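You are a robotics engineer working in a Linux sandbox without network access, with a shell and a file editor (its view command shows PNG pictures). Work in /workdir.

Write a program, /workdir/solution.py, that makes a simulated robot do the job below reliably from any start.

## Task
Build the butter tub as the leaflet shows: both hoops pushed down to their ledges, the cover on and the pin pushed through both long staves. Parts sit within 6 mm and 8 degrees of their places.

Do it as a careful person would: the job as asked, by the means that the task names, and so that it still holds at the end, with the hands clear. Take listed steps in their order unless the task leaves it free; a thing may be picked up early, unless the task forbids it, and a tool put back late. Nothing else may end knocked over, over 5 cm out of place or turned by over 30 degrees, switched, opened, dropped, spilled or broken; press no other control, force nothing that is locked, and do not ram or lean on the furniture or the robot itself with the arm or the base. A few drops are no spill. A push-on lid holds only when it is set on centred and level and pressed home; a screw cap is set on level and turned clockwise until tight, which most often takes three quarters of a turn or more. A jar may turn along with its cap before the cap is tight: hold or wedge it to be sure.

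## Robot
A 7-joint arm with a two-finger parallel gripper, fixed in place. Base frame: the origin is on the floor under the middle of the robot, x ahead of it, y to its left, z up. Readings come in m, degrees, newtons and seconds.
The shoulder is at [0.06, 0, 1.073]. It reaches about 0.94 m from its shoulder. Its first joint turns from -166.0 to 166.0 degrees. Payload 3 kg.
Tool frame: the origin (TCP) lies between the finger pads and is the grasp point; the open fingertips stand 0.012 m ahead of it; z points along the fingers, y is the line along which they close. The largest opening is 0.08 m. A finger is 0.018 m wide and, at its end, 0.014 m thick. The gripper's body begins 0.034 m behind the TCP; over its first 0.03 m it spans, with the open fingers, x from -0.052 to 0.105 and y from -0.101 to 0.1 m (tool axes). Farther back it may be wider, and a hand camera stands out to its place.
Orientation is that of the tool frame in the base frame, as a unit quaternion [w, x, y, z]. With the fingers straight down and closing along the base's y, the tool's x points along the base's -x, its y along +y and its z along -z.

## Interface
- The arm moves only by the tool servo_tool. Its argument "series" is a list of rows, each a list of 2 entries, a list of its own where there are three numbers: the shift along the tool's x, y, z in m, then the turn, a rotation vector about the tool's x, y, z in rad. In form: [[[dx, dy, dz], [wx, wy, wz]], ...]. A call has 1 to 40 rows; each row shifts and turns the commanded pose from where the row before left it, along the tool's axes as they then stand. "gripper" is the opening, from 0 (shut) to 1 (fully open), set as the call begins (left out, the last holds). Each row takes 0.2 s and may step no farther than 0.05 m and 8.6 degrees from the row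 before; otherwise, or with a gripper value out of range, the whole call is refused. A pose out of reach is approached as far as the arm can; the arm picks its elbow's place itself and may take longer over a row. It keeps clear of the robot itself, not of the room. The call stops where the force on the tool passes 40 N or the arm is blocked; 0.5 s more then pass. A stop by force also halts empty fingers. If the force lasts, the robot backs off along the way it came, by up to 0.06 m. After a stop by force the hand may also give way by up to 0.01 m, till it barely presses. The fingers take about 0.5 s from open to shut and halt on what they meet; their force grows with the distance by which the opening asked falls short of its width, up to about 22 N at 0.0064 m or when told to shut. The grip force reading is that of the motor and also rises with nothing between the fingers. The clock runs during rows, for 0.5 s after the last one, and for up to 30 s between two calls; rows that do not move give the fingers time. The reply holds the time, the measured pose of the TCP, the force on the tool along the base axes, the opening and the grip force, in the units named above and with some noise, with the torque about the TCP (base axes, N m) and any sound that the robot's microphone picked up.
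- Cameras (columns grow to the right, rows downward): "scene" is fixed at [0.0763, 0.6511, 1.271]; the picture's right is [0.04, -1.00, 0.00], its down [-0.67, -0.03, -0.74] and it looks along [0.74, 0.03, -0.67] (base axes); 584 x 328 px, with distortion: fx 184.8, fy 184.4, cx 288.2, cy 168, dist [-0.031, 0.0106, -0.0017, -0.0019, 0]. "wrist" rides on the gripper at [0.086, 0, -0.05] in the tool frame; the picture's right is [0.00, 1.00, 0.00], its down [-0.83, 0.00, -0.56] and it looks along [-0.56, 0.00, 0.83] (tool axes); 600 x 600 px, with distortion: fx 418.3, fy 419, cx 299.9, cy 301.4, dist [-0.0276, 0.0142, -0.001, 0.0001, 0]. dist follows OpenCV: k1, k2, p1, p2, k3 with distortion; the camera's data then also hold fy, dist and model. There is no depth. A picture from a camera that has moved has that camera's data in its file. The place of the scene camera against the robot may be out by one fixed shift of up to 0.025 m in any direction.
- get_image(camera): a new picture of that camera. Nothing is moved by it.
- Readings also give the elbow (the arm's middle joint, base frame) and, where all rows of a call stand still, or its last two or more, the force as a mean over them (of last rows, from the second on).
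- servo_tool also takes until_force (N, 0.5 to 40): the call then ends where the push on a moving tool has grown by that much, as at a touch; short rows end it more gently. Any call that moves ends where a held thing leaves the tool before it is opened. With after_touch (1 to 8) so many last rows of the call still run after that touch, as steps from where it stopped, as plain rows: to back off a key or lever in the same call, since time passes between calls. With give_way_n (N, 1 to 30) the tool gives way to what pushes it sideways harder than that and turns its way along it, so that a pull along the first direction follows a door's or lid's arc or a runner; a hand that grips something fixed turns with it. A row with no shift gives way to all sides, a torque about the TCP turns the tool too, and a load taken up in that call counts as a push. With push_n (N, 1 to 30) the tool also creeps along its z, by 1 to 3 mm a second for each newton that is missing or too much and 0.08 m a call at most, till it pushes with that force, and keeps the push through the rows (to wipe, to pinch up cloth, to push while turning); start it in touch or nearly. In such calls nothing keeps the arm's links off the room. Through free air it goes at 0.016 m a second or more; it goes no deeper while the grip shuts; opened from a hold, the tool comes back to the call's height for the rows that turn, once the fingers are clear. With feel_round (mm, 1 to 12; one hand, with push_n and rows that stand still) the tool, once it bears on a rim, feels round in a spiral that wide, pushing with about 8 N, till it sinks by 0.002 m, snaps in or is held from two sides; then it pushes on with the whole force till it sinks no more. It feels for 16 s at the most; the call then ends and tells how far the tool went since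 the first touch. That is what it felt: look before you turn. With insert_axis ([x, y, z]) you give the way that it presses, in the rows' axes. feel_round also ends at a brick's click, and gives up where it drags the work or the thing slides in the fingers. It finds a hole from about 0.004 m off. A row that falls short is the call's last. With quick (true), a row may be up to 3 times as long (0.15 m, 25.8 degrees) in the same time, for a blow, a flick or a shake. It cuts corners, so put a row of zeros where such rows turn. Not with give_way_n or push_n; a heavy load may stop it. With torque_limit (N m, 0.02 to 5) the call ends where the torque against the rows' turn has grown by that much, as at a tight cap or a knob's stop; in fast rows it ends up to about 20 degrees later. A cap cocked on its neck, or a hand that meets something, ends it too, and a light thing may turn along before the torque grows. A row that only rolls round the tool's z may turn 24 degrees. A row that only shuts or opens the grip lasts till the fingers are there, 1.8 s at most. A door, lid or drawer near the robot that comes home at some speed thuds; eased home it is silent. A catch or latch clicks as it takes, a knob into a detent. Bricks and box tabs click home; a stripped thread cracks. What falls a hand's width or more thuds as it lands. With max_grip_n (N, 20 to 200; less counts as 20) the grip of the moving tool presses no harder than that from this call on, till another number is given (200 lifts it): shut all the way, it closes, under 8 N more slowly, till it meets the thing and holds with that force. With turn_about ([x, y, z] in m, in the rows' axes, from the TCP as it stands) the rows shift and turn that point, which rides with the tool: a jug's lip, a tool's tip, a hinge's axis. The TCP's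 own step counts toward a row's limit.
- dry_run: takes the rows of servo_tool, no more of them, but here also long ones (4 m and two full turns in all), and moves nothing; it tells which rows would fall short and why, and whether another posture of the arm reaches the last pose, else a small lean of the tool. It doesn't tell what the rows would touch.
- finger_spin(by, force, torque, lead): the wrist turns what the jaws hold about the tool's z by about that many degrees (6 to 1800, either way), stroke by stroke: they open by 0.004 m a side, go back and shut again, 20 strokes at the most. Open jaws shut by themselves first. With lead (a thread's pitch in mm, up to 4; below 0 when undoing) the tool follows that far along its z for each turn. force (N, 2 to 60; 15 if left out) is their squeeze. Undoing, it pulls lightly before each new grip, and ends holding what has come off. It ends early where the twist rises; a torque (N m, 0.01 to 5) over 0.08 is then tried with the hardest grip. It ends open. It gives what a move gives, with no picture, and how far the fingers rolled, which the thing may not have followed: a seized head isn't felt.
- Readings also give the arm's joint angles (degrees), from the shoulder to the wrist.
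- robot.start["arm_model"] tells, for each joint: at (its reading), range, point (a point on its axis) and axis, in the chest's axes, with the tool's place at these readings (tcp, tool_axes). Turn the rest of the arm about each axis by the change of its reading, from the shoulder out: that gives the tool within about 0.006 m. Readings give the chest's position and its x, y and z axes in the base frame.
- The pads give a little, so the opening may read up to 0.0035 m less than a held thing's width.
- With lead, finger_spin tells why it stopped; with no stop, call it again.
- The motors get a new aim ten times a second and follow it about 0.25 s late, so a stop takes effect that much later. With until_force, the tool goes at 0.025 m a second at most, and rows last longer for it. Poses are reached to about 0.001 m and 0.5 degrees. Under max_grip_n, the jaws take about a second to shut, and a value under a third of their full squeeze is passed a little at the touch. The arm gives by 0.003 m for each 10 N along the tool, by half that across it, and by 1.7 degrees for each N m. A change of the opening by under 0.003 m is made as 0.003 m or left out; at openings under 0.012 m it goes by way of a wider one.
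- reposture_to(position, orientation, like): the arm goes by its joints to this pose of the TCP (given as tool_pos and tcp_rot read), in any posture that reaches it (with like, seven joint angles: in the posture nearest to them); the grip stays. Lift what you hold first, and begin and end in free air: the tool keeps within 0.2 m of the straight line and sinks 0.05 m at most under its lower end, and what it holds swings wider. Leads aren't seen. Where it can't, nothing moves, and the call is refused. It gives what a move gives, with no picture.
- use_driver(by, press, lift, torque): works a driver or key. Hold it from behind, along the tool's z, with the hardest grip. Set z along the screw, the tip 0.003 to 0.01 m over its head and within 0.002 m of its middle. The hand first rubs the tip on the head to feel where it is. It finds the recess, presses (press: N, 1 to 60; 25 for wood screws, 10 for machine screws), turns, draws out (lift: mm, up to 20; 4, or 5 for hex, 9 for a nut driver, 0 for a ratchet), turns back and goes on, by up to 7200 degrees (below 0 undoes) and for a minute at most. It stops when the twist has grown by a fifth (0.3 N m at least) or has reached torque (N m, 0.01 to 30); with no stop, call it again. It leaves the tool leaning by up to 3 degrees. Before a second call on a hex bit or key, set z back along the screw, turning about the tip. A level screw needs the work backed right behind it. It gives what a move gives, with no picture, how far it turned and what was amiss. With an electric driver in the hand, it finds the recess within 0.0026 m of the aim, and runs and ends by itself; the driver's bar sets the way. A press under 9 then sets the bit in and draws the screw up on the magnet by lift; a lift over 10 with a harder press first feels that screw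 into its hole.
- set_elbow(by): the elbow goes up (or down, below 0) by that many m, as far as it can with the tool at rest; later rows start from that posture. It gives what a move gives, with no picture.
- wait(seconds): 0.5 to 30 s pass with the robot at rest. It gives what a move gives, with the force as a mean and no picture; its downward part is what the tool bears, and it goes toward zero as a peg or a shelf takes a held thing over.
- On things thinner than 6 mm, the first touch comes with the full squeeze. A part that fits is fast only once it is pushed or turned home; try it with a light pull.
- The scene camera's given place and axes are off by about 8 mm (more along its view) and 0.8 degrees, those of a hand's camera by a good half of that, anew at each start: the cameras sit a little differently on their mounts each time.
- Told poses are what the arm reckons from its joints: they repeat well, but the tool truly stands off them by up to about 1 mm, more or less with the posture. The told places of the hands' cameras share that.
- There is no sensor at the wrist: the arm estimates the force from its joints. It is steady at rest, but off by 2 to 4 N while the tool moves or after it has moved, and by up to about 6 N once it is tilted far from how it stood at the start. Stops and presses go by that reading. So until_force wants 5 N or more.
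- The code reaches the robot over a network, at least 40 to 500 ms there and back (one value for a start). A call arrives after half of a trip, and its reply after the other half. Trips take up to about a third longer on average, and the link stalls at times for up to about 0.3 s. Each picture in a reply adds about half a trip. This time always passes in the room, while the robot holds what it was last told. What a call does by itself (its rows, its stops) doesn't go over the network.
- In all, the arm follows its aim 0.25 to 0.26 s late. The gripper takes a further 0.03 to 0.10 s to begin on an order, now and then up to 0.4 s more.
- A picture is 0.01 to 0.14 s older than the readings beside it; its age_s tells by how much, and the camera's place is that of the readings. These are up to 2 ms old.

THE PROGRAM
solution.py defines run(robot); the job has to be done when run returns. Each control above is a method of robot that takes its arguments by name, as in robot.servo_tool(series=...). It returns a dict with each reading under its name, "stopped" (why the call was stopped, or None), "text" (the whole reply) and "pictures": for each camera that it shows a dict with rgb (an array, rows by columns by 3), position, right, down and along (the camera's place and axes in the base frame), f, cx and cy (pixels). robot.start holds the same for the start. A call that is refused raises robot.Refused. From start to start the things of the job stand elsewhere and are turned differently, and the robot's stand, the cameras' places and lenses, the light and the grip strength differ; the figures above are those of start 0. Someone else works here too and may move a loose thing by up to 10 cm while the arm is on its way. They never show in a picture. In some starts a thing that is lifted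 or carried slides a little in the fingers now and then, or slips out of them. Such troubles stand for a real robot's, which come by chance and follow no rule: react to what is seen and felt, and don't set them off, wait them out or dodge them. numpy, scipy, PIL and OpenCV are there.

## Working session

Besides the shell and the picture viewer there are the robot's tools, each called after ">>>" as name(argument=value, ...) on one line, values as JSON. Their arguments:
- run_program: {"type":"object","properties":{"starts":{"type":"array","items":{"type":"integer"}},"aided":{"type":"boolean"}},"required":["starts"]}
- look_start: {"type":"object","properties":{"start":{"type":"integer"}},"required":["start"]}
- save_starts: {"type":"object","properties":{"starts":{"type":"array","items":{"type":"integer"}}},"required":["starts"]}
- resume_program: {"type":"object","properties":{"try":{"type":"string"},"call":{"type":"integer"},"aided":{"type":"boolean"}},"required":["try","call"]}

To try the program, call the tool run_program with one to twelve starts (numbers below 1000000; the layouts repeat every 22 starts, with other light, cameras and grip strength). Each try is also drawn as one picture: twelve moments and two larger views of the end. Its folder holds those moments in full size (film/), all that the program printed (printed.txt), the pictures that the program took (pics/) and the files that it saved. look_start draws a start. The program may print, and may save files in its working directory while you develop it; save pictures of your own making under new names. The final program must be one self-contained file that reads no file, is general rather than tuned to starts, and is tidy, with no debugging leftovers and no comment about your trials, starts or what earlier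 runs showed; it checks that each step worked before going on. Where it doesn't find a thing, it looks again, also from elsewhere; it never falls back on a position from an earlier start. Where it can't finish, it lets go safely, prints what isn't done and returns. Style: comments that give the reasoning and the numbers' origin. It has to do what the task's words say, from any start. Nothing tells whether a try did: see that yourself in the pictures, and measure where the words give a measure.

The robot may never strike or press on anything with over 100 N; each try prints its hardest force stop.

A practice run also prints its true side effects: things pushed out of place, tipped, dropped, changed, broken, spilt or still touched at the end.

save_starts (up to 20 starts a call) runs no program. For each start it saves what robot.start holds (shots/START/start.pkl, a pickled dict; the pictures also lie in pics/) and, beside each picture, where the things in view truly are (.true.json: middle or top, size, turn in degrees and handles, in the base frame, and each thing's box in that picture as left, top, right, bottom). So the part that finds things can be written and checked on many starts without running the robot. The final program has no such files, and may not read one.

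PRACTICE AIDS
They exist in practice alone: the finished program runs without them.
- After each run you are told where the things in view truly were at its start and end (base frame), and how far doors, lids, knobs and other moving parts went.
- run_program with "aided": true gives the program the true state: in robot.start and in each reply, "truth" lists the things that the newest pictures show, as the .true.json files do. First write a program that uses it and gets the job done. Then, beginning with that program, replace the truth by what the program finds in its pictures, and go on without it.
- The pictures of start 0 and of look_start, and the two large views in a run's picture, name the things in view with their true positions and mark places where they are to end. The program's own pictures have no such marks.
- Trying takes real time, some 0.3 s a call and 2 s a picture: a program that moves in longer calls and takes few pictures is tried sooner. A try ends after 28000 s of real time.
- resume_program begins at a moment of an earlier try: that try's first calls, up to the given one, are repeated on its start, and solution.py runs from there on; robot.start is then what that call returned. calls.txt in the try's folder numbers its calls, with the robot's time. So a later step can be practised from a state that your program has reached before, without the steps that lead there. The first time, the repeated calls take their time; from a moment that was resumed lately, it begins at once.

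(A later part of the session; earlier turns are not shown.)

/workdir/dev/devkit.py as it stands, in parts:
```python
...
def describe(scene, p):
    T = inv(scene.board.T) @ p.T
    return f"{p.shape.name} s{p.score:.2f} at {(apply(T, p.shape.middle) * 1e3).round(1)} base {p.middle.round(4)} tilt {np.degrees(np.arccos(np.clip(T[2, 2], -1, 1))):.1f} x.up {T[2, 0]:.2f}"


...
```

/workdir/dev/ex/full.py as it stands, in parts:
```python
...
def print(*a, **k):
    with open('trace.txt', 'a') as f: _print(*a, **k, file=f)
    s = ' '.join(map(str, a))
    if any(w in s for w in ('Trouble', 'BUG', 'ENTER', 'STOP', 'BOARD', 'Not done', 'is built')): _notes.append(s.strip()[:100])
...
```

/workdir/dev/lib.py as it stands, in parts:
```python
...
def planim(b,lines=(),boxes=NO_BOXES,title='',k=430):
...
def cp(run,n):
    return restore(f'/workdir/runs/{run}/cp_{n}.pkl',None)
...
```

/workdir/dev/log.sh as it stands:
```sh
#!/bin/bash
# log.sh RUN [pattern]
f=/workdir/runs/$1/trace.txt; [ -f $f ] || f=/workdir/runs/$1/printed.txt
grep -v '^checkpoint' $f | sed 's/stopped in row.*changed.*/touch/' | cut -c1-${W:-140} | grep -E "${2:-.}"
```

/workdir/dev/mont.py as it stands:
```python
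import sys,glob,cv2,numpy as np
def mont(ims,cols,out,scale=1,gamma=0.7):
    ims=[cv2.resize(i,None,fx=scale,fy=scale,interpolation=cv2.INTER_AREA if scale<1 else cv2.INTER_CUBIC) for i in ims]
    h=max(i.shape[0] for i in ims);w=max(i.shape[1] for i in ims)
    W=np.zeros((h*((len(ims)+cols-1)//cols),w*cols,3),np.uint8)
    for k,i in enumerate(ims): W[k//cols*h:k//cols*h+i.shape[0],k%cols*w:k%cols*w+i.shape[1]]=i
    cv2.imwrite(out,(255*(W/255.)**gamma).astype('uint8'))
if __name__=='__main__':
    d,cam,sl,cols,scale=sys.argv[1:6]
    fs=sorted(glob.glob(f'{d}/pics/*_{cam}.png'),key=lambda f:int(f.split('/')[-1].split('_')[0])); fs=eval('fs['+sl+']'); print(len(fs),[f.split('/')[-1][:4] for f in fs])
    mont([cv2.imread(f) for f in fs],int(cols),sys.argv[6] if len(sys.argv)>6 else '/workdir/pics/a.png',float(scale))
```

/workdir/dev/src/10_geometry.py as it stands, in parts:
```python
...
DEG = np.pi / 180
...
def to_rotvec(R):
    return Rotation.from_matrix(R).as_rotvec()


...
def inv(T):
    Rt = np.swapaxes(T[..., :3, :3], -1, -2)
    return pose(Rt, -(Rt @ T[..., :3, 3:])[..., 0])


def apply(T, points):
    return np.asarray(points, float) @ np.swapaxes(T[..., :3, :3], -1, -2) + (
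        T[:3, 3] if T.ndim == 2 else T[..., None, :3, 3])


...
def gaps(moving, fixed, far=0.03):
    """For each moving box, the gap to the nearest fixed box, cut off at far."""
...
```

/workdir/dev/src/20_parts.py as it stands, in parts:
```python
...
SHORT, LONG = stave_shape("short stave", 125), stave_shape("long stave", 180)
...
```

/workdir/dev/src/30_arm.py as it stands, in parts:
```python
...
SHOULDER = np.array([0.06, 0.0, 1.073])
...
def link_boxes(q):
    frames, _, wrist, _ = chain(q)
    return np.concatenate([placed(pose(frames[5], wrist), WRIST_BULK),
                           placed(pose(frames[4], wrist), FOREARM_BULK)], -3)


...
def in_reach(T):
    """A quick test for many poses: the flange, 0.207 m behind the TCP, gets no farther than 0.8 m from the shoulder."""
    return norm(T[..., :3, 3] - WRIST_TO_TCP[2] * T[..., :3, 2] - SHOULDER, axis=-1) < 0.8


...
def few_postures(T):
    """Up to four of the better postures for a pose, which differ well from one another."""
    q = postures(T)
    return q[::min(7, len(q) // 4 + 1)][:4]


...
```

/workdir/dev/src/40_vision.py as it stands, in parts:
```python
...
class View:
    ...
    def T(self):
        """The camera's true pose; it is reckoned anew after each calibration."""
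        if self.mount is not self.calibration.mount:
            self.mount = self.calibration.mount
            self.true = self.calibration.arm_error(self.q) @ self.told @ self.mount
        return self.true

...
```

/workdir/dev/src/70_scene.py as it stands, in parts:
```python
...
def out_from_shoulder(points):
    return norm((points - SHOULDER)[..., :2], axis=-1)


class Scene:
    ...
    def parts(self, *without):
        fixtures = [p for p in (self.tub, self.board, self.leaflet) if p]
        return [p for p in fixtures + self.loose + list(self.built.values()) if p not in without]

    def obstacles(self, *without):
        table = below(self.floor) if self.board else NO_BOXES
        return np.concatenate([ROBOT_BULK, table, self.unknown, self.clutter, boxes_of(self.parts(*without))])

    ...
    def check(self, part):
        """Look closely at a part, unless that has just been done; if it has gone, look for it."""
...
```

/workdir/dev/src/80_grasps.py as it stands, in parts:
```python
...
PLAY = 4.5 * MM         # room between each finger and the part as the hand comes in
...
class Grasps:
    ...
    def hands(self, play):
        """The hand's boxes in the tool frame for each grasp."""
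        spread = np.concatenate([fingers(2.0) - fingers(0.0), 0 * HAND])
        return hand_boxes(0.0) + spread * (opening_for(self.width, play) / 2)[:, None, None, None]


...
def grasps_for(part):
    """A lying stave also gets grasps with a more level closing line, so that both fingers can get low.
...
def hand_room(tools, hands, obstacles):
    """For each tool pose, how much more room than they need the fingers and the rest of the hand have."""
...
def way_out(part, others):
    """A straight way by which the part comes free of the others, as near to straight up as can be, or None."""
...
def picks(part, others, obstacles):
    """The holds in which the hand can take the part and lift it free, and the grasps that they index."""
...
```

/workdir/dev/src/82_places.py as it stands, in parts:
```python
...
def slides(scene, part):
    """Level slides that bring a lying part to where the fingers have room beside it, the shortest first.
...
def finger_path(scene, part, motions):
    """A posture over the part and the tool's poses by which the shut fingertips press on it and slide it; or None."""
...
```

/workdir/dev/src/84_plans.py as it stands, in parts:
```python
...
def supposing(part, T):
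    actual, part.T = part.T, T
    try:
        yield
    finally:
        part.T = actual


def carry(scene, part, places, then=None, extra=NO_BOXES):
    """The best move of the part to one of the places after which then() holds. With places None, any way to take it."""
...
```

```bash
cd /workdir/dev; cat src/70_scene.py; W=200 ./log.sh 040_start18 'MOVE|Trouble|SEARCH|BOARD' | tail -32
```

```text
# ------------------------------------------------------------------ what stands where

KIT = {LONG: 2, SHORT: 8, LIGHT_HOOP: 1, DARK_HOOP: 1, COVER: 1, PIN: 1}
STAVES, HOOPS = (LONG, SHORT), (LIGHT_HOOP, DARK_HOOP)
HOOPED_LEAN = -0.7      # degrees; a hoop draws the staves in till their joints are shut


def stave_for(k):
    """The kind of stave that belongs in the k-th of the ten places round the tub."""
    return SHORT if k % 5 else LONG


def below(z):
    return np.array([box((-2000, 2000), (-2000, 2000), (z / MM - 300, z / MM))])


def out_from_shoulder(points):
    return norm((points - SHOULDER)[..., :2], axis=-1)


class Scene:
    """The parts as last seen, and the ways to look at them."""

    def __init__(self, arm):
        self.arm = arm
        self.tub = self.board = self.leaflet = None
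        self.surveyed = False
        self.loose = []             # parts that lie about
        self.built = {}             # parts in their places, by the place's name
        self.pushed = set()         # the kinds of hoop that were felt on their ledges
        self.strays = np.zeros((0, 2, 3))       # edges of whatever else stands up from the table
        self.phantoms = []          # finds that close looks did not bear out
        self.misses = []            # where a part would not go down
        self.rounds = 0             # how often it has looked round again
        self.views = []             # pictures taken since the hand last touched anything
        # Till the table is known, the hand keeps above the height at which it started.
        self.unknown = below(min(arm.T[2, 3] - 0.04, SHOULDER[2] - 0.06))

    @property
    def floor(self):
        return self.tub.T[2, 3] - BOARD_THICKNESS

    @property
    def clutter(self):
        return np.concatenate([NO_BOXES] + [post(line, self.floor) for line in self.strays])

    def parts(self, *without):
        fixtures = [p for p in (self.tub, self.board, self.leaflet) if p]
        return [p for p in fixtures + self.loose + list(self.built.values()) if p not in without]

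    def obstacles(self, *without):
        table = below(self.floor) if self.board else NO_BOXES
        return np.concatenate([ROBOT_BULK, table, self.unknown, self.clutter, boxes_of(self.parts(*without))])

    def missing(self, shape):
        return KIT[shape] - sum(p.shape is shape for p in self.parts())

    def on_board(self, *point):
        return apply(self.board.T, point)

    def look(self, eye, target, rolls=None):
        view = look(self.arm, eye, target, self.obstacles(), rolls)
        if view:
            self.views.append(view)
        return view

    def find_tub(self):
        """Sweep the hand camera round from on high till it shows the tub's bottom."""
        tub = spot_tub(self.arm.picture())
        self.arm.servo(shifted(self.arm.T, max(0.03, SHOULDER[2] + 0.02 - self.arm.T[2, 3]) * UP))
        for reach, azimuth in [(r, a * DEG) for r in (0.55, 0.35, 0.75) for a in (20, 60, 100, -20, -60, -100)]:
            if tub.score > 0.55:
                break
            way = level_dir(azimuth)
            view = self.look(SHOULDER + 0.75 * reach * way + 0.16 * UP, SHOULDER + reach * way - 0.35 * UP)
            tub = spot_tub(view) if view else tub
        if tub.score <= 0.55:
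            raise Trouble("the tub's bottom is not to be seen")
        self.tub = tub

    def find_board(self):
        """See the tub from several sides, which gives a first calibration; then find the board."""
        tub = self.tub
        # The leaflet on its stand is the tallest thing near the work, at 0.26 m.
        self.unknown = below(tub.T[2, 3] + 0.265)
        inward = heading(SHOULDER - tub.middle) + 0.4 * np.sin(2 * self.rounds)
        sightings = []
        for side, lean, roll in ((0, 0.17, 0), (75, 0.15, 70), (-75, 0.15, -70), (0, 0.01, 130), (0, 0.06, -130)):
            eye = tub.middle + lean * level_dir(inward + side * DEG) + 0.35 * UP
            view = self.look(eye, tub.middle, (roll + np.array([0, -25, 25, -50, 50])) * DEG)
            own = view and spot_tub(view)
            if own and own.score > 0.5 and norm(own.middle - tub.middle) < 0.15:
                own.T = nearest_turn(own.T, (sightings[0][2] if sightings else own).T, 36 * DEG)
                sightings.append((0, view, own))
        if len(sightings) < 3:
            self.rounds += 1
            raise Trouble("the tub's bottom is not to be seen from enough sides")
        tub.T = sightings[0][2].T
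        calibrate(self.arm.calibration, [tub], sightings)
        self.views = [view for _, view, _ in sightings]
        self.board = find_board(tub, self.views)
        if not self.board:
            self.rounds += 1
            raise Trouble("the board is not to be seen")
        tub.T = nearest_turn(tub.T, self.board.T, 36 * DEG)

    def recalibrate(self, views):
        """Many views of the racks and the tub fix the camera's place to a few tenths of a millimetre."""
        for reaches in ((10, 7, 4, 2), (7, 4, 2), (5, 3, 2)):
            parts = [self.tub, self.board]
            sightings = [(k, view, rate(fit(Part(p.shape, p.T), [view], reaches=reaches, stiffness=LOOSE / 4), [view]))
                         for k, p in enumerate(parts) for view in views]
            calibrate(self.arm.calibration, parts, [s for s in sightings if s[2].score > 0.3])

    def scan(self, stations):
        """Look from each station; each later round stands 0.04 m off to another side."""
        aside = 0.04 * level_dir(2.4 * self.rounds) * (self.rounds > 0)
        for eye, target in stations:
            self.look(self.on_board(*eye) + aside, self.on_board(*target))

    def survey(self):
        """Look over the whole board and find the kit's parts and all that stands about."""
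        self.find_tub()
        self.find_board()
        self.scan(RIGHT_STATIONS)
        self.recalibrate(self.views)
        self.leaflet = find_leaflet(space_lines(self.views, self.floor, self.floor + 0.3)[0], self.board)
        if self.leaflet:
            self.unknown = below(self.floor + 0.2)      # a long stave may stand anywhere
        self.scan(STAVE_STATIONS)
        self.recalibrate(self.views)
        self.search(self.views)
        self.comb()
        self.unknown, self.surveyed = NO_BOXES, True

    def comb(self):
        """The hand could run into a stave that stands unseen, so missing ones are sought first, most where odd edges show."""
        spots = [self.on_board(x, y, 0) for x, y in product((-0.47, -0.33, -0.19, -0.05), (-0.13, 0.05))]
        while spots and any(self.missing(shape) > 0 for shape in STAVES):
            hints = np.concatenate([self.strays.reshape(-1, 3), [part.middle for part in self.parts()]])
            spots.sort(key=lambda spot: np.exp(-(norm((hints - spot)[:, :2], axis=1) / 0.1) ** 2).sum())
            self.look_round(spots.pop(), 0.16)

    def search(self, views):
        """Find the missing parts in these views; what else stands up in them is kept as clutter."""
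        lines, votes = space_lines(views, self.floor - 4 * MM, self.floor + 0.3)
        near = (np.abs(apply(inv(self.board.T), lines.mean(1))[:, :2] - (-0.05, 0)) < (0.7, 0.35)).all(1)
        lines, votes = lines[near], votes[near]
        for shape, x in product((LIGHT_HOOP, DARK_HOOP, COVER), (0.3, -0.3)):
            if self.missing(shape):
                self.adopt([find_flat(shape, views, self.parts(), self.on_board(x, 0, 0), 0.38, self.floor)])
        wanted = self.missing(LONG) + self.missing(SHORT)
        if wanted > 0:
            x, y = np.meshgrid(np.arange(-0.66, 0.36, 0.003), np.arange(-0.26, 0.26, 0.003))
            grid = np.float32(apply(self.board.T, np.dstack([x, y, 0 * x])))
            self.adopt(find_staves(lines, views, self.parts(), self.floor, grid, wanted))
        if self.missing(PIN):
            self.adopt(find_pins(views, self.parts(), self.on_board(0, 0, 0), 0.62, self.floor))
        odd = (votes >= 3) & (lines[..., 2].max(1) > self.floor + 0.025) & unexplained(lines, self.parts(), 6 * MM)
        unseen = sum(view.shows(self.strays.mean(1)) for view in views) < 4
        self.strays = np.concatenate([lines[odd], self.strays[unseen & unexplained(self.strays, self.parts(), 6 * MM)]])

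    def adopt(self, finds):
        """Take finds for parts of the kit. One that has proved false before has to be very clear."""
        for part in filter(None, finds):
            refuted = any(p.shape is part.shape and norm(p.middle - part.middle) < 0.015 for p in self.phantoms)
            if (part.shape in STAVES or self.missing(part.shape)) and (part.score > 0.55 or not refuted):
                self.loose.append(part)

    def review(self, views):
        """Bring the known parts up to date with these views, forget those that have gone, and seek the missing."""
        self.refit_board(showing(views, self.on_board(-0.265, -0.065, 0), 4))
        near = showing(views, self.tub.middle + 0.1 * UP, 7)
        if len(near) > 2:
            for k in self.review_tub(near, 0.2):
                if LIGHT_HOOP not in self.built:        # staves within a hoop cannot go anywhere
                    self.forget(self.built[k])
        for part in self.loose + [self.built[shape] for shape in (COVER, PIN) if shape in self.built]:
            near = showing(views, part.middle, 6)
            if len(near) > 2 and not self.update(part, near, 0.36):
                self.forget(part)
        if len(views) > 2:
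            self.search(views)
        self.sort_out()

    def review_tub(self, views, least):
        """Refit the tub, its staves and its hoops; gives the places of the staves that the views do not bear out."""
        found, doubtful = self.refit_tub(views), []
        for k in (0, 5) if COVER in self.built else range(10):
            shape, stave = stave_for(k), self.built.get(k)
            if stave or self.missing(shape):
                cover = near_boxes(self.tub, views, solid(self.parts(stave)))
                fits = [rate(fit(Part(self.crown(k), groove_place(self, k, lean).T), views, cover, (5, 3, 2), SLIDING), views, cover)
                        for lean in ([HOOPED_LEAN] if self.pushed else (0, 2, -2, -4, -6, -8))]
                # An empty place scores about 0.1, a stave 0.4 to 0.8. Most staves stand upright.
                crown = max(fits, key=lambda f: f.score + 0.1 * (f is fits[0]))
                if crown.score > (least if stave else 0.4):
                    self.built[k] = stave = stave or Part(shape, crown.T)
                    stave.T, stave.score = crown.T, crown.score
                elif stave and crown.shown > 150:
                    doubtful.append(k)
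        for shape in self.pushed:
            hoop = self.built[shape]
            hoop.T = self.tub.T @ pose(p=HOME[shape] * UP)
            hoop.T = self.refit(hoop, views, (3, 2), SLIDING).T
        if not self.refit_tub(views) and not found:
            raise Trouble("the tub is not to be seen")
        return doubtful

    def sort_out(self):
        """Parts that have come to their places count as built, and those that have left them as loose."""
        others = self.loose + [self.built.pop(shape) for shape in (COVER, PIN) if shape in self.built]
        self.loose = []
        for part in others:
            name = place_of(self, part)
            if name is None or name in self.built:
                self.loose.append(part)
            else:
                self.built[name] = part

    def forget(self, part):
        self.loose = [p for p in self.loose if p is not part]
        self.built = {name: p for name, p in self.built.items() if p is not part}

    def rise(self):
        """Go up out of the work, and keep above it: a long stave may stand anywhere now."""
        self.views = []
        if self.arm.T[2, 3] < self.floor + 0.2:
            self.arm.feel(shifted(self.arm.T, (self.floor + 0.22 - self.arm.T[2, 3]) * UP), force=12, step=0.02)
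        self.unknown = below(self.floor + 0.2)

    def look_round(self, point, wide=0.13):
        """Look at a place from all sides, from above anything that may stand there now."""
        self.rise()
        middle = np.r_[point[:2], self.floor + 0.02]
        start = heading(self.arm.T[:3, 3] - middle)
        for k in range(7):
            way = level_dir(start + k * 2 * np.pi / 7)
            self.look(middle + wide * way + 0.31 * UP, middle + 0.25 * wide * way)
        self.review(self.views)
        self.unknown = NO_BOXES

    def look_into_tub(self):
        """Three pictures from above, which show the tops of all the staves; once there are hoops, more from the side."""
        top = self.tub.T[:3, 3] + SHORT_TOP * UP
        start, wide = heading(self.arm.T[:3, 3] - top), 0.14 if self.pushed else 0.09
        eyes = [top + wide * level_dir(start + k * 120 * DEG) + 0.21 * UP for k in range(3)]
        return list(filter(None, (self.look(eye, top - 0.02 * UP) for eye in eyes)))

    def look_at_holes(self):
        """Fit the long staves to pictures from where the pin comes, which show both holes."""
        holes = apply(self.tub.T, HOLE_HEIGHT * UP)
        eyes = [holes + self.tub.T[:3, :3] @ (0.15 * level_dir(a * DEG) + 0.09 * UP) for a in (-30, 0, 30)]
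        views = list(filter(None, (self.look(eye, holes) for eye in eyes)))
        if len(views) > 1:
            self.review_tub(views, 0.3)
            for k in (0, 5):
                stave = self.built[k]
                crown = fit(Part(self.crown(k), stave.T), views, solid(self.parts(stave)), (4, 3, 2, 2), LEVEL)
                stave.T = crown.T if norm(crown.middle - stave.middle) < 2.5 * MM else stave.T

    def look_everywhere(self):
        self.rise()
        self.rounds += 1
        self.scan(RIGHT_STATIONS + STAVE_STATIONS)
        self.review(self.views)
        self.unknown = NO_BOXES

    def inspect(self, part, count=2, distance=0.22):
        """Take close pictures of a part from sides that show much of it and lie well apart."""
        ways = np.array([np.cos(e) * level_dir(a) + np.sin(e) * UP
                         for e in (48 * DEG, 68 * DEG) for a in np.arange(10) * 36 * DEG])
        eyes = part.middle + distance * ways
        points, cover = apply(part.T, part.shape.points[::4]), boxes_of(self.parts(part, self.board, self.tub))
        merit = np.array([1 - hidden(eye, points, cover).mean() for eye in eyes])
        merit += 0.4 * np.abs(ways @ part.T[:3, 0]) * (part.shape in STAVES) - 8 * np.maximum(0, out_from_shoulder(eyes) - 0.7)
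        views = []
        for _ in range(count + 3):
            spread = np.min([angle_between(ways, v.eye - part.middle) for v in views] + [np.full(len(ways), 45 * DEG)], 0)
            k = np.argmax(merit + 1.5 * spread - 0.4 * norm(eyes - self.arm.T[:3, 3], axis=1))
            merit[k] = -np.inf
            views += filter(None, [self.look(eyes[k], part.middle)])
            if len(views) == count:
                break
        return views

    def refit(self, part, views, reaches=(5, 3, 2, 2), stiffness=LOOSE):
        """A copy of the part fitted to the views, with the other parts in the way."""
        cover = near_boxes(part, views, solid(self.parts(part)))
        return rate(fit(Part(part.shape, part.T), views, cover, reaches, stiffness), views, cover)

    def stand_under(self, shape, T):
        """The height of what an upright stave stands on. Its steps look alike, so pictures alone may miss it by 3 mm."""
        foot = T[:3, 3]
        if shape not in STAVES or T[2, 2] < np.cos(8 * DEG):
            return None
        in_tub = norm((foot - self.tub.T[:3, 3])[:2]) < 0.07
        height = self.floor + BOARD_THICKNESS * within(apply(inv(self.board.T), foot), BOARD_AREA) + GROOVE_FLOOR * in_tub
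        return height if abs(foot[2] - height) < 7 * MM else None

    def sunken(self, part):
        """Whether the part would reach into the board or the table, by more than a fit can be off."""
        points = apply(part.T, part.shape.points)
        ground = self.floor + BOARD_THICKNESS * within(apply(inv(self.board.T), points), BOARD_AREA, 6 * MM)
        return (points[:, 2] < ground - 4.5 * MM).any()

    def update(self, part, views, least=0.42):
        """Fit a part anew from where it was; False if the views do not bear it out there or close by."""
        cover = near_boxes(part, views, solid(self.parts(part)))

        def attempt(T, reaches):
            stand = self.stand_under(part.shape, T)
            if stand is None:
                return rate(fit(Part(part.shape, T), views, cover, reaches), views, cover)
            return rate(fit(Part(part.shape, shifted(T, (stand - T[2, 3]) * UP)), views, cover, reaches, STANDING), views, cover)

        fits = [attempt(part.T, (3, 2, 2)), attempt(part.T, (10, 7, 4, 3, 2, 2))]
        if max(f.score for f in fits) < 0.66:
            steps = [d * MM * axis for axis in part.T[:3, :3].T for d in (-7, 7)]
            steps += [d * MM * part.T[:3, 0 if part.shape is COVER else 2] for d in (-28, -16, 16, 28)]
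            fits += ([settle_pin(part.T, views, cover)] if part.shape is PIN
                     else [attempt(shifted(part.T, step), (8, 5, 3, 2, 2)) for step in steps])
        best = likeliest_fit([f for f in fits if not self.sunken(f)], part.T)
        if best and part.shape in STAVES and part in self.loose and len(views) > 1:
            turned = best_turn(best, views, cover)
            best = turned if turned.gain > 1.1 * best.gain and not self.sunken(turned) else best
        if best and best.score > least:
            part.T, part.score = best.T, best.score
            return True
        # A part that the others hide cannot be said to have gone.
        return attempt(part.T, ()).shown < 60 * len(views)

    def crown(self, k):
        return crown_shape(stave_for(k), tuple(side for side in (-1, 1) if (k + side) % 10 not in self.built))

    def whole_tub(self):
        """The tub's bottom and what shows of the parts on it, as one part. A hoop counts once it is down."""
        own = inv(self.tub.T)
        parts = {name: p for name, p in self.built.items() if name not in HOOPS or name in self.pushed}
        edges = [carried(own @ p.T, (self.crown(name) if p.shape in STAVES else p.shape).edges) for name, p in parts.items()
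                 if p.shape is not SHORT or COVER not in parts]
        return Part(Shape("tub", edges + [BOTTOM.edges], BOTTOM.boxes, placed(own, solid([self.tub, *parts.values()]))), self.tub.T)

    def refit_tub(self, views, cover=NO_BOXES):
        """The tub slides on the board at a nudge, and what is built on it goes along. False if it is not found.

        A single view, half filled by the held part, can only follow a shift of up to 3 mm; several find the tub farther off.
        """
        whole, several = self.whole_tub(), len(views) > 1
        cover = np.concatenate([cover, near_boxes(whole, views, solid(self.loose))])

        def attempt(T):
            stiffness = SLIDING * [1, 1, 1, 1, 1, 1 if several else 1e4]
            return rate(fit(Part(whole.shape, T), views, cover, (5, 4, 3, 2, 2), stiffness), views, cover)

        tub = attempt(whole.T)
        if tub.shown < 400:
            return True
        if tub.score < (0.3 if several else 0.45):
            rivals = map(attempt, slid_poses(whole, views, 0.12 if several else 0.03, 32 * DEG * several))
            tub = max([tub, *rivals], key=lambda p: p.score + (0.04 if tub.score < 0.3 else 0.08) * (p is tub))
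        if not self.built:      # the floor's ten flats look alike
            tub.T = nearest_turn(tub.T, self.board.T, 36 * DEG)
        self.tub.score = tub.score
        if tub.score < 0.22 if several else tub.score < 0.13 or norm(tub.middle - whole.middle) > 3 * MM:
            return False
        for part in self.built.values():
            part.T = tub.T @ inv(self.tub.T) @ part.T
        self.tub.T = tub.T
        return True

    def refit_board(self, views, cover=NO_BOXES):
        """The board, too, may be pushed along with all that lies on it. It is known by its racks."""
        board, cover = self.board, np.concatenate([cover, solid(self.parts(self.board))])

        def attempt(T, reaches=(8, 5, 3, 2, 2)):
            return rate(fit(Part(RACKS, T), views, cover, reaches, SLIDING), views, cover)

        unmoved = attempt(board.T, ())
        if unmoved.shown < 800 or unmoved.score > 0.5:
            return
        racks = attempt(board.T)
        if racks.score < 0.45:      # by less than half the slots' spacing, since they look alike
            racks = max([racks] + [attempt(T) for T in slid_poses(unmoved, views, 0.026, 3 * DEG)], key=lambda p: p.gain)
        points = RACKS.points[np.concatenate([seen(unmoved, view, cover) for view in views])]
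        moved = norm(apply(racks.T, points) - apply(unmoved.T, points), axis=1).mean()
        if racks.score > max(0.45, unmoved.score + 0.15) and moved > 1.5 * MM:
            # A small shift may be an old one, and the tub is looked at far more often than the racks.
            kept = [self.leaflet] + [self.tub, *self.built.values()] * int(moved < 3 * MM)
            motion = racks.T @ inv(board.T)
            for part in [p for p in self.parts(*kept) if within(apply(inv(board.T), p.middle), BOARD_AREA)]:
                part.T = motion @ part.T

    def check(self, part):
        """Look closely at a part, unless that has just been done; if it has gone, look for it."""
        close = [v for v in self.views if norm(v.eye - part.middle) < 0.28 and angle_between(v.T[:3, 2], part.middle - v.eye) < 15 * DEG]
        views = close if len(close) > 1 else self.inspect(part)
        self.refit_board(views)
        if len(views) > 1 and self.update(part, views):
            part.doubts = 0
            return views
        part.doubts += 1
        if part.doubts > 1:
            self.forget(part)
            self.phantoms.append(part)
        self.look_round(part.middle)
        raise Trouble(f"the {part.shape.name} was not where it had been seen")


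def post(line, floor):
    """A box from the table up to a line in space."""
    way = (line[1] - line[0]) * [1, 1, 0]
    half = norm(way) / 2 / MM + 3
    return placed(pose(rot(2, heading(way)), (*line.mean(0)[:2], floor)),
                  np.array([box((-half, half), (-3, 3), (0, (line[:, 2].max() - floor) / MM + 2))]))


# Eye and target in the board's frame. These show the leaflet's stand and what lies right of the tub.
RIGHT_STATIONS = ([((x, -0.08, 0.39), (0.9 * x, 0.16, 0.03)) for x in (0.0, 0.15, 0.3, 0.45)]
                  + [((x, -0.2, 0.36), (0.9 * x + 0.05, -0.1, 0)) for x in (0.55, 0.42)]
                  + [((x, -0.26, 0.37), (x + 0.03, -0.08, 0)) for x in (0.28, 0.12)])
# Slanting views from the front and along the racks, which show standing
# staves, and views from above. Neighbours are some 0.13 m apart, so that each place is in five or more of them.
STAVE_STATIONS = ([((x, -0.34, 0.31), (x - 0.02, -0.06, 0.02)) for x in (0.0, -0.14, -0.28, -0.42)]
                  + [((-0.58, -0.22, 0.33), (-0.42, -0.06, 0.02))]
                  + [((x, -0.1, 0.37), (x - 0.03, -0.04, 0)) for x in (-0.52, -0.39, -0.26, -0.13)]
                  + [((-0.06, 0.0, 0.3), (-0.28, 0.0, 0.02))]
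                  + [((x, 0.06, 0.35), (x - 0.03, 0.05, 0)) for x in (-0.18, -0.31, -0.44)]
                  + [((-0.5, 0.0, 0.31), (-0.26, 0.0, 0.02))])
[574 t1062 c95] MOVE short stave (-444,-128,0) up [-0.95 -0.32 -0.01] -> None (215,-175,6) c4.3
[605 t1120 c97] MOVE short stave (216,-174,5) up [-1.   -0.   -0.09] -> None (-265,-135,62) c2.9
[636 t1176 c99] MOVE short stave (-266,-135,63) up [0. 0. 1.] -> 6 (-52,-39,68) c1.8
[670 t1238 c102] MOVE short stave (-216,60,17) up [0.99 0.08 0.07] -> slide 22 (-103,82,7) cinf
[695 t1288 c104] MOVE short stave (-96,81,18) up [1.   0.01 0.08] -> None (-210,-135,62) c2.6
[706 t1306 c105] Trouble: held as it is, the short stave cannot be put there
[706 t1306 c105] Trouble: held as it is, the short stave cannot be put there
[723 t1339 c107] MOVE short stave (140,-74,11) up [ 1. -0. -0.] -> None (-375,-135,62) c2.6
[753 t1392 c109] MOVE short stave (-375,-135,63) up [-0. -0.  1.] -> 9 (52,-39,68) c1.5
[796 t1473 c112] MOVE short stave (-211,101,7) up [-0.99 -0.08 -0.07] -> None (-155,-135,62) c3.5
[828 t1522 c114] SEARCH 7 missing {} strays 0 UNSEEN [] UNTRUE []
[828 t1522 c114] Trouble: the short stave was not where it had been seen
[828 t1522 c134] MOVE short stave (-336,-69,6) up [ 1.   -0.01  0.01] -> slide 0 (-374,-72,7) cinf
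[849 t1582 c153] MOVE short stave (-374,-73,7) up [1.   0.01 0.  ] -> None (-265,-135,62) c2.9
[888 t1660 c155] SEARCH 7 missing {} strays 0 UNSEEN [] UNTRUE []
[888 t1660 c155] Trouble: the short stave slipped out of the fingers
[888 t1660 c173] MOVE short stave (-372,-79,7) up [1. 0. 0.] -> None (-265,-135,62) c2.9
[914 t1724 c192] MOVE short stave (-265,-134,62) up [0. 0. 1.] -> 7 (-20,-61,68) c0.5
[1025 t1943 c233] SEARCH 22 missing {} strays 0 UNSEEN [('address label', [709.0, 81.0, 65.0], 0), ('wrapped cheese', [679.0, -155.0, 10.0], 0), ('pasta box', [700.0, -59.0, 20.0], 0)] UNTRUE []
[1025 t1943 c233] Trouble: no short stave can be taken
[1102 t2082 c270] SEARCH 22 missing {} strays 4 UNSEEN [('address label', [709.0, 81.0, 65.0], 0), ('pasta box', [700.0, -59.0, 20.0], 0), ('wrapped cheese', [679.0, -155.0, 10.0], 0)] UNTRUE []
[1102 t2082 c270] Trouble: no short stave can be taken
[1179 t2220 c306] SEARCH 22 missing {} strays 1 UNSEEN [('address label', [709.0, 81.0, 65.0], 0), ('wrapped cheese', [679.0, -155.0, 10.0], 0), ('pasta box', [700.0, -59.0, 20.0], 0)] UNTRUE []
[1179 t2220 c306] Trouble: no short stave can be taken
[1256 t2359 c341] SEARCH 22 missing {} strays 1 UNSEEN [('address label', [709.0, 81.0, 65.0], 0), ('wrapped cheese', [679.0, -155.0, 10.0], 0), ('pasta box', [700.0, -59.0, 20.0], 0)] UNTRUE []
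[1256 t2359 c341] Trouble: no short stave can be taken
[1332 t2495 c373] SEARCH 22 missing {} strays 1 UNSEEN [('address label', [709.0, 81.0, 65.0], 0), ('pasta box', [700.0, -59.0, 20.0], 0), ('wrapped cheese', [679.0, -155.0, 10.0], 0)] UNTRUE []
[1332 t2495 c373] Trouble: no short stave can be taken
[1407 t2631 c409] SEARCH 22 missing {} strays 1 UNSEEN [('address label', [709.0, 81.0, 65.0], 0), ('wrapped cheese', [679.0, -155.0, 10.0], 0), ('pasta box', [700.0, -59.0, 20.0], 0)] UNTRUE []
[1407 t2631 c409] Trouble: no short stave can be taken
[1486 t2772 c444] SEARCH 22 missing {} strays 1 UNSEEN [('address label', [709.0, 81.0, 65.0], 0), ('pasta box', [700.0, -59.0, 20.0], 0), ('wrapped cheese', [679.0, -155.0, 10.0], 0)] UNTRUE []
[1486 t2772 c444] Trouble: no short stave can be taken
```

```bash
cd /workdir/dev; cat > t4.py <<'E'
from lib import *
job=cp('040_start18',914); s=job.scene
for p in s.parts(): print(describe(s,p))
print('tub',apply(inv(s.board.T),s.tub.T[:3,3]), 'shoulder', apply(inv(s.board.T),SHOULDER))
part=[p for p in s.loose if p.shape is SHORT][0]
print(inv(s.board.T)@part.T, out_from_shoulder(part.middle), part.failed, part.slides, part.shoves)
obst=s.obstacles(part)
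print('way out',way_out(part,s.parts(part)))
g=grasps_for(part); tools=part.T@g.T
print(len(g), (tools[:,2,2]<0.1).sum(), ((tools[:,2,2]<0.1)&in_reach(tools)).sum())
live=np.flatnonzero((tools[:,2,2]<0.1)&in_reach(tools))
room=hand_room(tools[live],g.hands(PLAY)[live],obst); print(np.sort(room)[-10:])
t=time.time(); L=list(slides(s,part)); print(len(L),time.time()-t)
for m,e,k in L[:10]:
    print(apply(inv(s.board.T),apply(e,SHORT.middle)),to_rotvec(m[-1,:3,:3])[2]/DEG,k, bool(finger_path(s,part,m)))
cv2.imwrite('/workdir/pics/a.png',planim(s.board,boxes=s.obstacles(),k=700))
E
python t4.py
```

```text
tub bottom s0.58 at [ 0.2 -0.4 14.3] base [0.5238 0.4658 0.7441] tilt 0.0 x.up 0.00
board s0.60 at [  0.  -50.    4.7] base [0.4885 0.4309 0.7345] tilt 0.0 x.up 0.00
leaflet s0.00 at [239.3 310.4  78.7] base [0.9126 0.5161 0.8084] tilt 30.0 x.up 0.00
light hoop s0.60 at [174.8  24.4   8.8] base [0.6646 0.3597 0.7385] tilt 0.1 x.up 0.00
dark hoop s0.75 at [ 390.9 -121.5    8.7] base [0.7139 0.1037 0.7384] tilt 0.2 x.up 0.00
cover s0.63 at [394.3  34.7  15.6] base [0.8269 0.2116 0.7453] tilt 0.3 x.up 0.00
pin s0.56 at [  59.9 -120.     6.2] base [0.4812 0.3391 0.736 ] tilt 86.1 x.up -1.00
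short stave s0.82 at [-110.8  123.7    3.4] base [0.5332 0.632  0.7332] tilt 83.9 x.up -0.99
short stave s0.80 at [-265.  -134.2   62.4] base [0.2417 0.5591 0.7923] tilt 0.1 x.up 0.00
long stave s0.71 at [62.2 -0.7 95.3] base [0.5674 0.4217 0.8251] tilt 0.0 x.up 0.00
long stave s0.55 at [-61.6  -0.4  95.3] base [0.4802 0.5095 0.8251] tilt 0.0 x.up -0.00
short stave s0.48 at [51.2 35.7 67.8] base [0.5854 0.4552 0.7976] tilt 0.0 x.up 0.00
short stave s0.41 at [-51.2  37.1  67.8] base [0.514  0.5287 0.7976] tilt 0.7 x.up -0.01
short stave s0.77 at [19.3 58.9 67.8] base [0.5792 0.4942 0.7976] tilt 0.0 x.up 0.00
short stave s0.55 at [-18.7  58.7  67.8] base [0.5523 0.5209 0.7976] tilt 0.0 x.up 0.00
short stave s0.64 at [-49.8 -36.6  67.8] base [0.4628 0.4756 0.7976] tilt 0.0 x.up -0.00
short stave s0.65 at [ 49.7 -37.6  67.8] base [0.5324 0.4045 0.7976] tilt 0.0 x.up 0.00
tub [ 0.0002 -0.0004  0.0003] shoulder [ 0.0023 -0.6577  0.3432]
[[ 0.078   0.9235  0.3757 -0.1348]
 [-0.0832  0.3815 -0.9206  0.1818]
 [-0.9935  0.0406  0.1066  0.0037]
 [ 0.      0.      0.      1.    ]] 0.789492948019691 [] [] 0
way out [0.   0.   0.06]
8657 4542 2866
[0.0022 0.0026 0.0026 0.0027 0.0028 0.0028 0.003  0.003  0.0035 0.0035]
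511 0.10232138633728027
[-0.1108  0.1787 -0.0039] 9.999999999999998 True True
[-0.0663  0.1902 -0.0039] 0.0 True False
[-0.1552  0.1902 -0.0039] 0.0 True False
[-0.0663  0.1902 -0.0039] -9.999999999999998 True False
[-0.0542  0.1802 -0.0039] 9.999999999999998 True False
[-0.0897  0.1745 -0.0039] 21.999999999999996 True False
[-0.1318  0.1745 -0.0039] 21.999999999999996 True True
[-0.1316  0.1746 -0.0039] 21.999999999999996 True True
[-0.1001  0.1776 -0.0039] 21.999999999999996 True False
[-0.1108  0.1787 -0.0039] 9.999999999999998 True False
```

```bash
cd /workdir/dev; cat > t4.py <<'E'
from lib import *
job=cp('040_start18',950); s=job.scene
part=[p for p in s.loose if p.shape is SHORT][0]
obst=s.obstacles(part)
st,g=picks(part,s.parts(part),obst); print(len(st))
for h in st[:200]:
    tool=h.T@h.grasp; q=few_postures(tool); h.check(obst)
    if len(q): print(h.width,(h.grasp[:3,3]*1e3).round(),(inv(s.board.T)@tool)[:3,2].round(2),len(q),h.cost, (gaps(link_boxes(q),obst).min((-1,-2))*1e3).round(1))
t=time.time(); L=list(slides(s,part)); print(len(L),time.time()-t)
for i,(m,e,k) in enumerate(L[:520:6]):
    with supposing(part,e): ok=bool(carry(s,part,None))
    print(i*6,apply(inv(s.board.T),apply(e,SHORT.middle)),round(to_rotvec(m[-1,:3,:3])[2]/DEG),k, ok, bool(finger_path(s,part,m)))
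cv2.imwrite('/workdir/pics/a.png',planim(s.board,boxes=s.obstacles(),k=700))
E
python t4.py
```

```text
36
0.042100000000000005 [-1.  0. 29.] [-0.12  0.39 -0.91] 3 inf -81.7
0.042100000000000005 [-0.  0. 26.] [-0.06  0.24 -0.97] 3 inf -46.2
0.042100000000000005 [-0.  0. 26.] [-0.06  0.24 -0.97] 4 inf -48.1
0.042100000000000005 [ 1.  0. 46.] [-0.12  0.39 -0.91] 4 inf -72.3
0.042100000000000005 [ 1.  0. 44.] [-0.06  0.24 -0.97] 4 inf -54.9
0.04020000000000001 [-5.  0. 72.] [-0.06  0.24 -0.97] 4 inf -53.4
0.04020000000000001 [-4.  0. 69.] [ 0.01  0.08 -1.  ] 4 inf -30.3
0.04020000000000001 [-3.  0. 78.] [ 0.01  0.08 -1.  ] 3 inf -34.2
0.04020000000000001 [-3.  0. 87.] [ 0.01  0.08 -1.  ] 3 inf -40.0
0.04020000000000001 [-3.  0. 85.] [ 0.08 -0.08 -0.99] 3 inf -6.1
0.0384 [ -2.   0. 108.] [ 0.08 -0.08 -0.99] 4 inf -19.2
0.03958927167109076 [ 0.  1. 68.] [-0.15  0.01 -0.99] 3 inf -27.8
0.04193979678966249 [-1.  1. 29.] [-0.19  0.36 -0.91] 4 inf -83.6
0.04193979678966249 [-1.  1. 26.] [-0.13  0.21 -0.97] 4 inf -46.5
0.04193979678966249 [-1.  1. 26.] [-0.13  0.21 -0.97] 3 inf -47.4
0.04193979678966249 [-0.  1. 46.] [-0.19  0.36 -0.91] 3 inf -70.2
0.04193979678966249 [ 0.  1. 44.] [-0.13  0.21 -0.97] 4 inf -54.3
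0.040047026863288177 [-4.  1. 71.] [-0.13  0.21 -0.97] 3 inf -55.8
0.040047026863288177 [-2.  1. 69.] [-0.07  0.05 -1.  ] 4 inf -29.2
0.040047026863288177 [-3.  1. 87.] [-0.07  0.05 -1.  ] 4 inf -40.2
0.03825387640672303 [ -2.   1. 108.] [-0.   -0.12 -0.99] 4 inf -16.5
0.042074353817503934 [-0.  0. 28.] [-0.15  0.38 -0.91] 3 inf -84.3
0.042074353817503934 [ 0.  0. 26.] [-0.09  0.22 -0.97] 3 inf -29.2
0.042074353817503934 [ 0.  0. 26.] [-0.09  0.22 -0.97] 3 inf -47.2
0.042074353817503934 [ 1.  0. 46.] [-0.15  0.38 -0.91] 4 inf -57.5
0.042074353817503934 [ 2.  0. 43.] [-0.09  0.22 -0.97] 4 inf -45.5
0.04017551124616765 [-5.  0. 72.] [-0.09  0.22 -0.97] 4 inf -56.4
0.04017551124616765 [-4.  0. 69.] [-0.02  0.06 -1.  ] 4 inf -29.9
0.04017551124616765 [-3.  0. 78.] [-0.02  0.06 -1.  ] 4 inf -35.9
0.04017551124616765 [-2.  0. 87.] [-0.02  0.06 -1.  ] 3 inf -41.4
0.04017551124616765 [-2.  0. 85.] [ 0.05 -0.1  -0.99] 3 inf -6.2
0.03837660775753328 [  0.   0. 108.] [ 0.05 -0.1  -0.99] 4 inf -19.9
0.03825387640672303 [ -4.  -1. 108.] [ 0.16 -0.05 -0.99] 3 inf -15.3
0.03958927167109076 [-1.  2. 70.] [-0.21  0.18 -0.96] 4 inf -58.4
0.042100000000000005 [-1.  0. 31.] [-0.17  0.5  -0.85] 4 inf -77.5
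0.042074353817503934 [-0.  0. 31.] [-0.2   0.49 -0.85] 4 inf -77.0
511 0.11515545845031738
0 [-0.1108  0.1787 -0.0039] 10 True False True
6 [-0.1318  0.1745 -0.0039] 22 True False True
12 [-0.1108  0.1787 -0.0039] 22 True False True
18 [-0.0663  0.1902 -0.0039] -22 True False False
24 [-0.0897  0.1745 -0.0039] 22 True False False
30 [-0.1108  0.1787 -0.0039] 22 True False False
36 [-0.0802  0.1976 -0.0039] 10 True False False
42 [-0.0663  0.1902 -0.0039] -22 True False False
48 [-0.0802  0.1694 -0.0039] 38 True False False
54 [-0.141   0.1977 -0.0039] 10 True False False
60 [-0.2064  0.1876 -0.0039] -10 True True False
66 [-0.0663  0.1902 -0.0039] -38 True False False
72 [-0.0897  0.1745 -0.0039] 38 True False False
78 [-0.1215  0.1776 -0.0039] -55 True True False
84 [-0.2064  0.1876 -0.0039] 10 True False False
90 [-0.2064  0.1876 -0.0039] -22 True True False
96 [-0.1414  0.1976 -0.0039] 22 True False True
102 [-0.0802  0.1694 -0.0039] -72 True False False
108 [-0.1264  0.2021 -0.0039] 22 True False True
114 [-0.141   0.1977 -0.0039] 22 True False False
120 [-0.0152  0.1876 -0.0039] -22 True False False
126 [-0.2064  0.1876 -0.0039] -38 True True False
132 [-0.0897  0.1745 -0.0039] -72 True False False
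138 [-0.2586  0.1849 -0.0039] 10 True True False
144 [-0.1413  0.1694 -0.0039] -72 True True False
150 [-0.1318  0.1745 -0.0039] -72 True False False
156 [-0.141   0.1977 -0.0039] -55 True True False
162 [-0.1253  0.1588 -0.0039] 55 True False False
168 [-0.0719  0.1626 -0.0039] 55 True False False
174 [-0.0663  0.1902 -0.0039] -72 True True False
180 [-0.1414  0.1976 -0.0039] 38 True False False
186 [-0.0897  0.1745 -0.0039] 55 True False False
192 [-0.2064  0.1876 -0.0039] 38 True False True
198 [-0.1497  0.1626 -0.0039] 55 True False False
204 [-0.1001  0.1776 -0.0039] 55 True False False
210 [-0.0952  0.2021 -0.0039] 38 True False False
216 [-0.2064  0.1876 -0.0039] -55 True True False
222 [-0.1001  0.1776 -0.0039] 55 True False False
228 [-0.0802  0.1694 -0.0039] -90 True False False
234 [-0.0802  0.1976 -0.0039] -72 True False False
240 [-0.1674  0.1802 -0.0039] 55 True False True
246 [-0.1253  0.1588 -0.0039] 90 True False False
252 [-0.1674  0.1802 -0.0039] -72 True False False
258 [-0.1674  0.1802 -0.0039] 55 True False False
264 [-0.1253  0.1588 -0.0039] 90 True False False
270 [-0.0663  0.1902 -0.0039] 55 True False False
276 [-0.217   0.1677 -0.0039] -72 True False False
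282 [-0.1552  0.1902 -0.0039] 55 True False True
288 [-0.3266  0.1666 -0.0039] 38 True False True
294 [-0.217   0.1677 -0.0039] -72 True False False
300 [-0.1318  0.1745 -0.0039] -90 True False False
306 [-0.1215  0.1776 -0.0039] 90 True False False
312 [-0.1413  0.1694 -0.0039] -90 True False False
318 [-0.1108  0.1787 -0.0039] 90 True False False
324 [-0.1108  0.1617 -0.0039] 72 True False False
330 [-0.1215  0.1776 -0.0039] 90 True False False
336 [-0.1497  0.1626 -0.0039] -90 True False False
342 [-0.2586  0.1849 -0.0039] -55 True False False
348 [-0.0663  0.1902 -0.0039] -90 True False False
354 [-0.1497  0.1626 -0.0039] 72 True False False
360 [-0.1773  0.1681 -0.0039] -90 True False False
366 [-0.1847  0.1543 -0.0039] -90 True False False
372 [-0.2064  0.1876 -0.0039] -72 True False False
378 [-0.2586  0.1849 -0.0039] 55 True False True
384 [-0.1921  0.205  -0.0039] 55 True False False
390 [-0.0952  0.2021 -0.0039] -90 True False False
396 [-0.1674  0.1802 -0.0039] 90 True False False
402 [-0.0952  0.2021 -0.0039] 90 True False False
408 [-0.1414  0.1976 -0.0039] -90 True False False
414 [-0.3266  0.1666 -0.0039] 55 True False False
420 [-0.1108  0.2037 -0.0039] 90 True False False
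426 [-0.141   0.1977 -0.0039] 90 True False False
432 [-0.217   0.1677 -0.0039] -90 True False False
438 [-0.2064  0.1876 -0.0039] 72 True False True
444 [-0.1414  0.1976 -0.0039] 72 True False False
450 [-0.1264  0.2021 -0.0039] 72 True False False
456 [-0.2064  0.1876 -0.0039] 90 True False False
462 [-0.3266  0.1666 -0.0039] 72 True False False
468 [-0.3266  0.1666 -0.0039] 72 True False False
474 [-0.1747  0.2193 -0.0039] 72 True False False
480 [-0.1747  0.2193 -0.0039] 72 True False False
486 [-0.1542  0.2301 -0.0039] 72 True False False
492 [-0.1332  0.2365 -0.0039] 72 True False False
498 [-0.3266  0.1666 -0.0039] 90 True False False
504 [-0.3266  0.1666 -0.0039] 90 True False False
510 [-0.314   0.2079 -0.0039] -90 True False False
```

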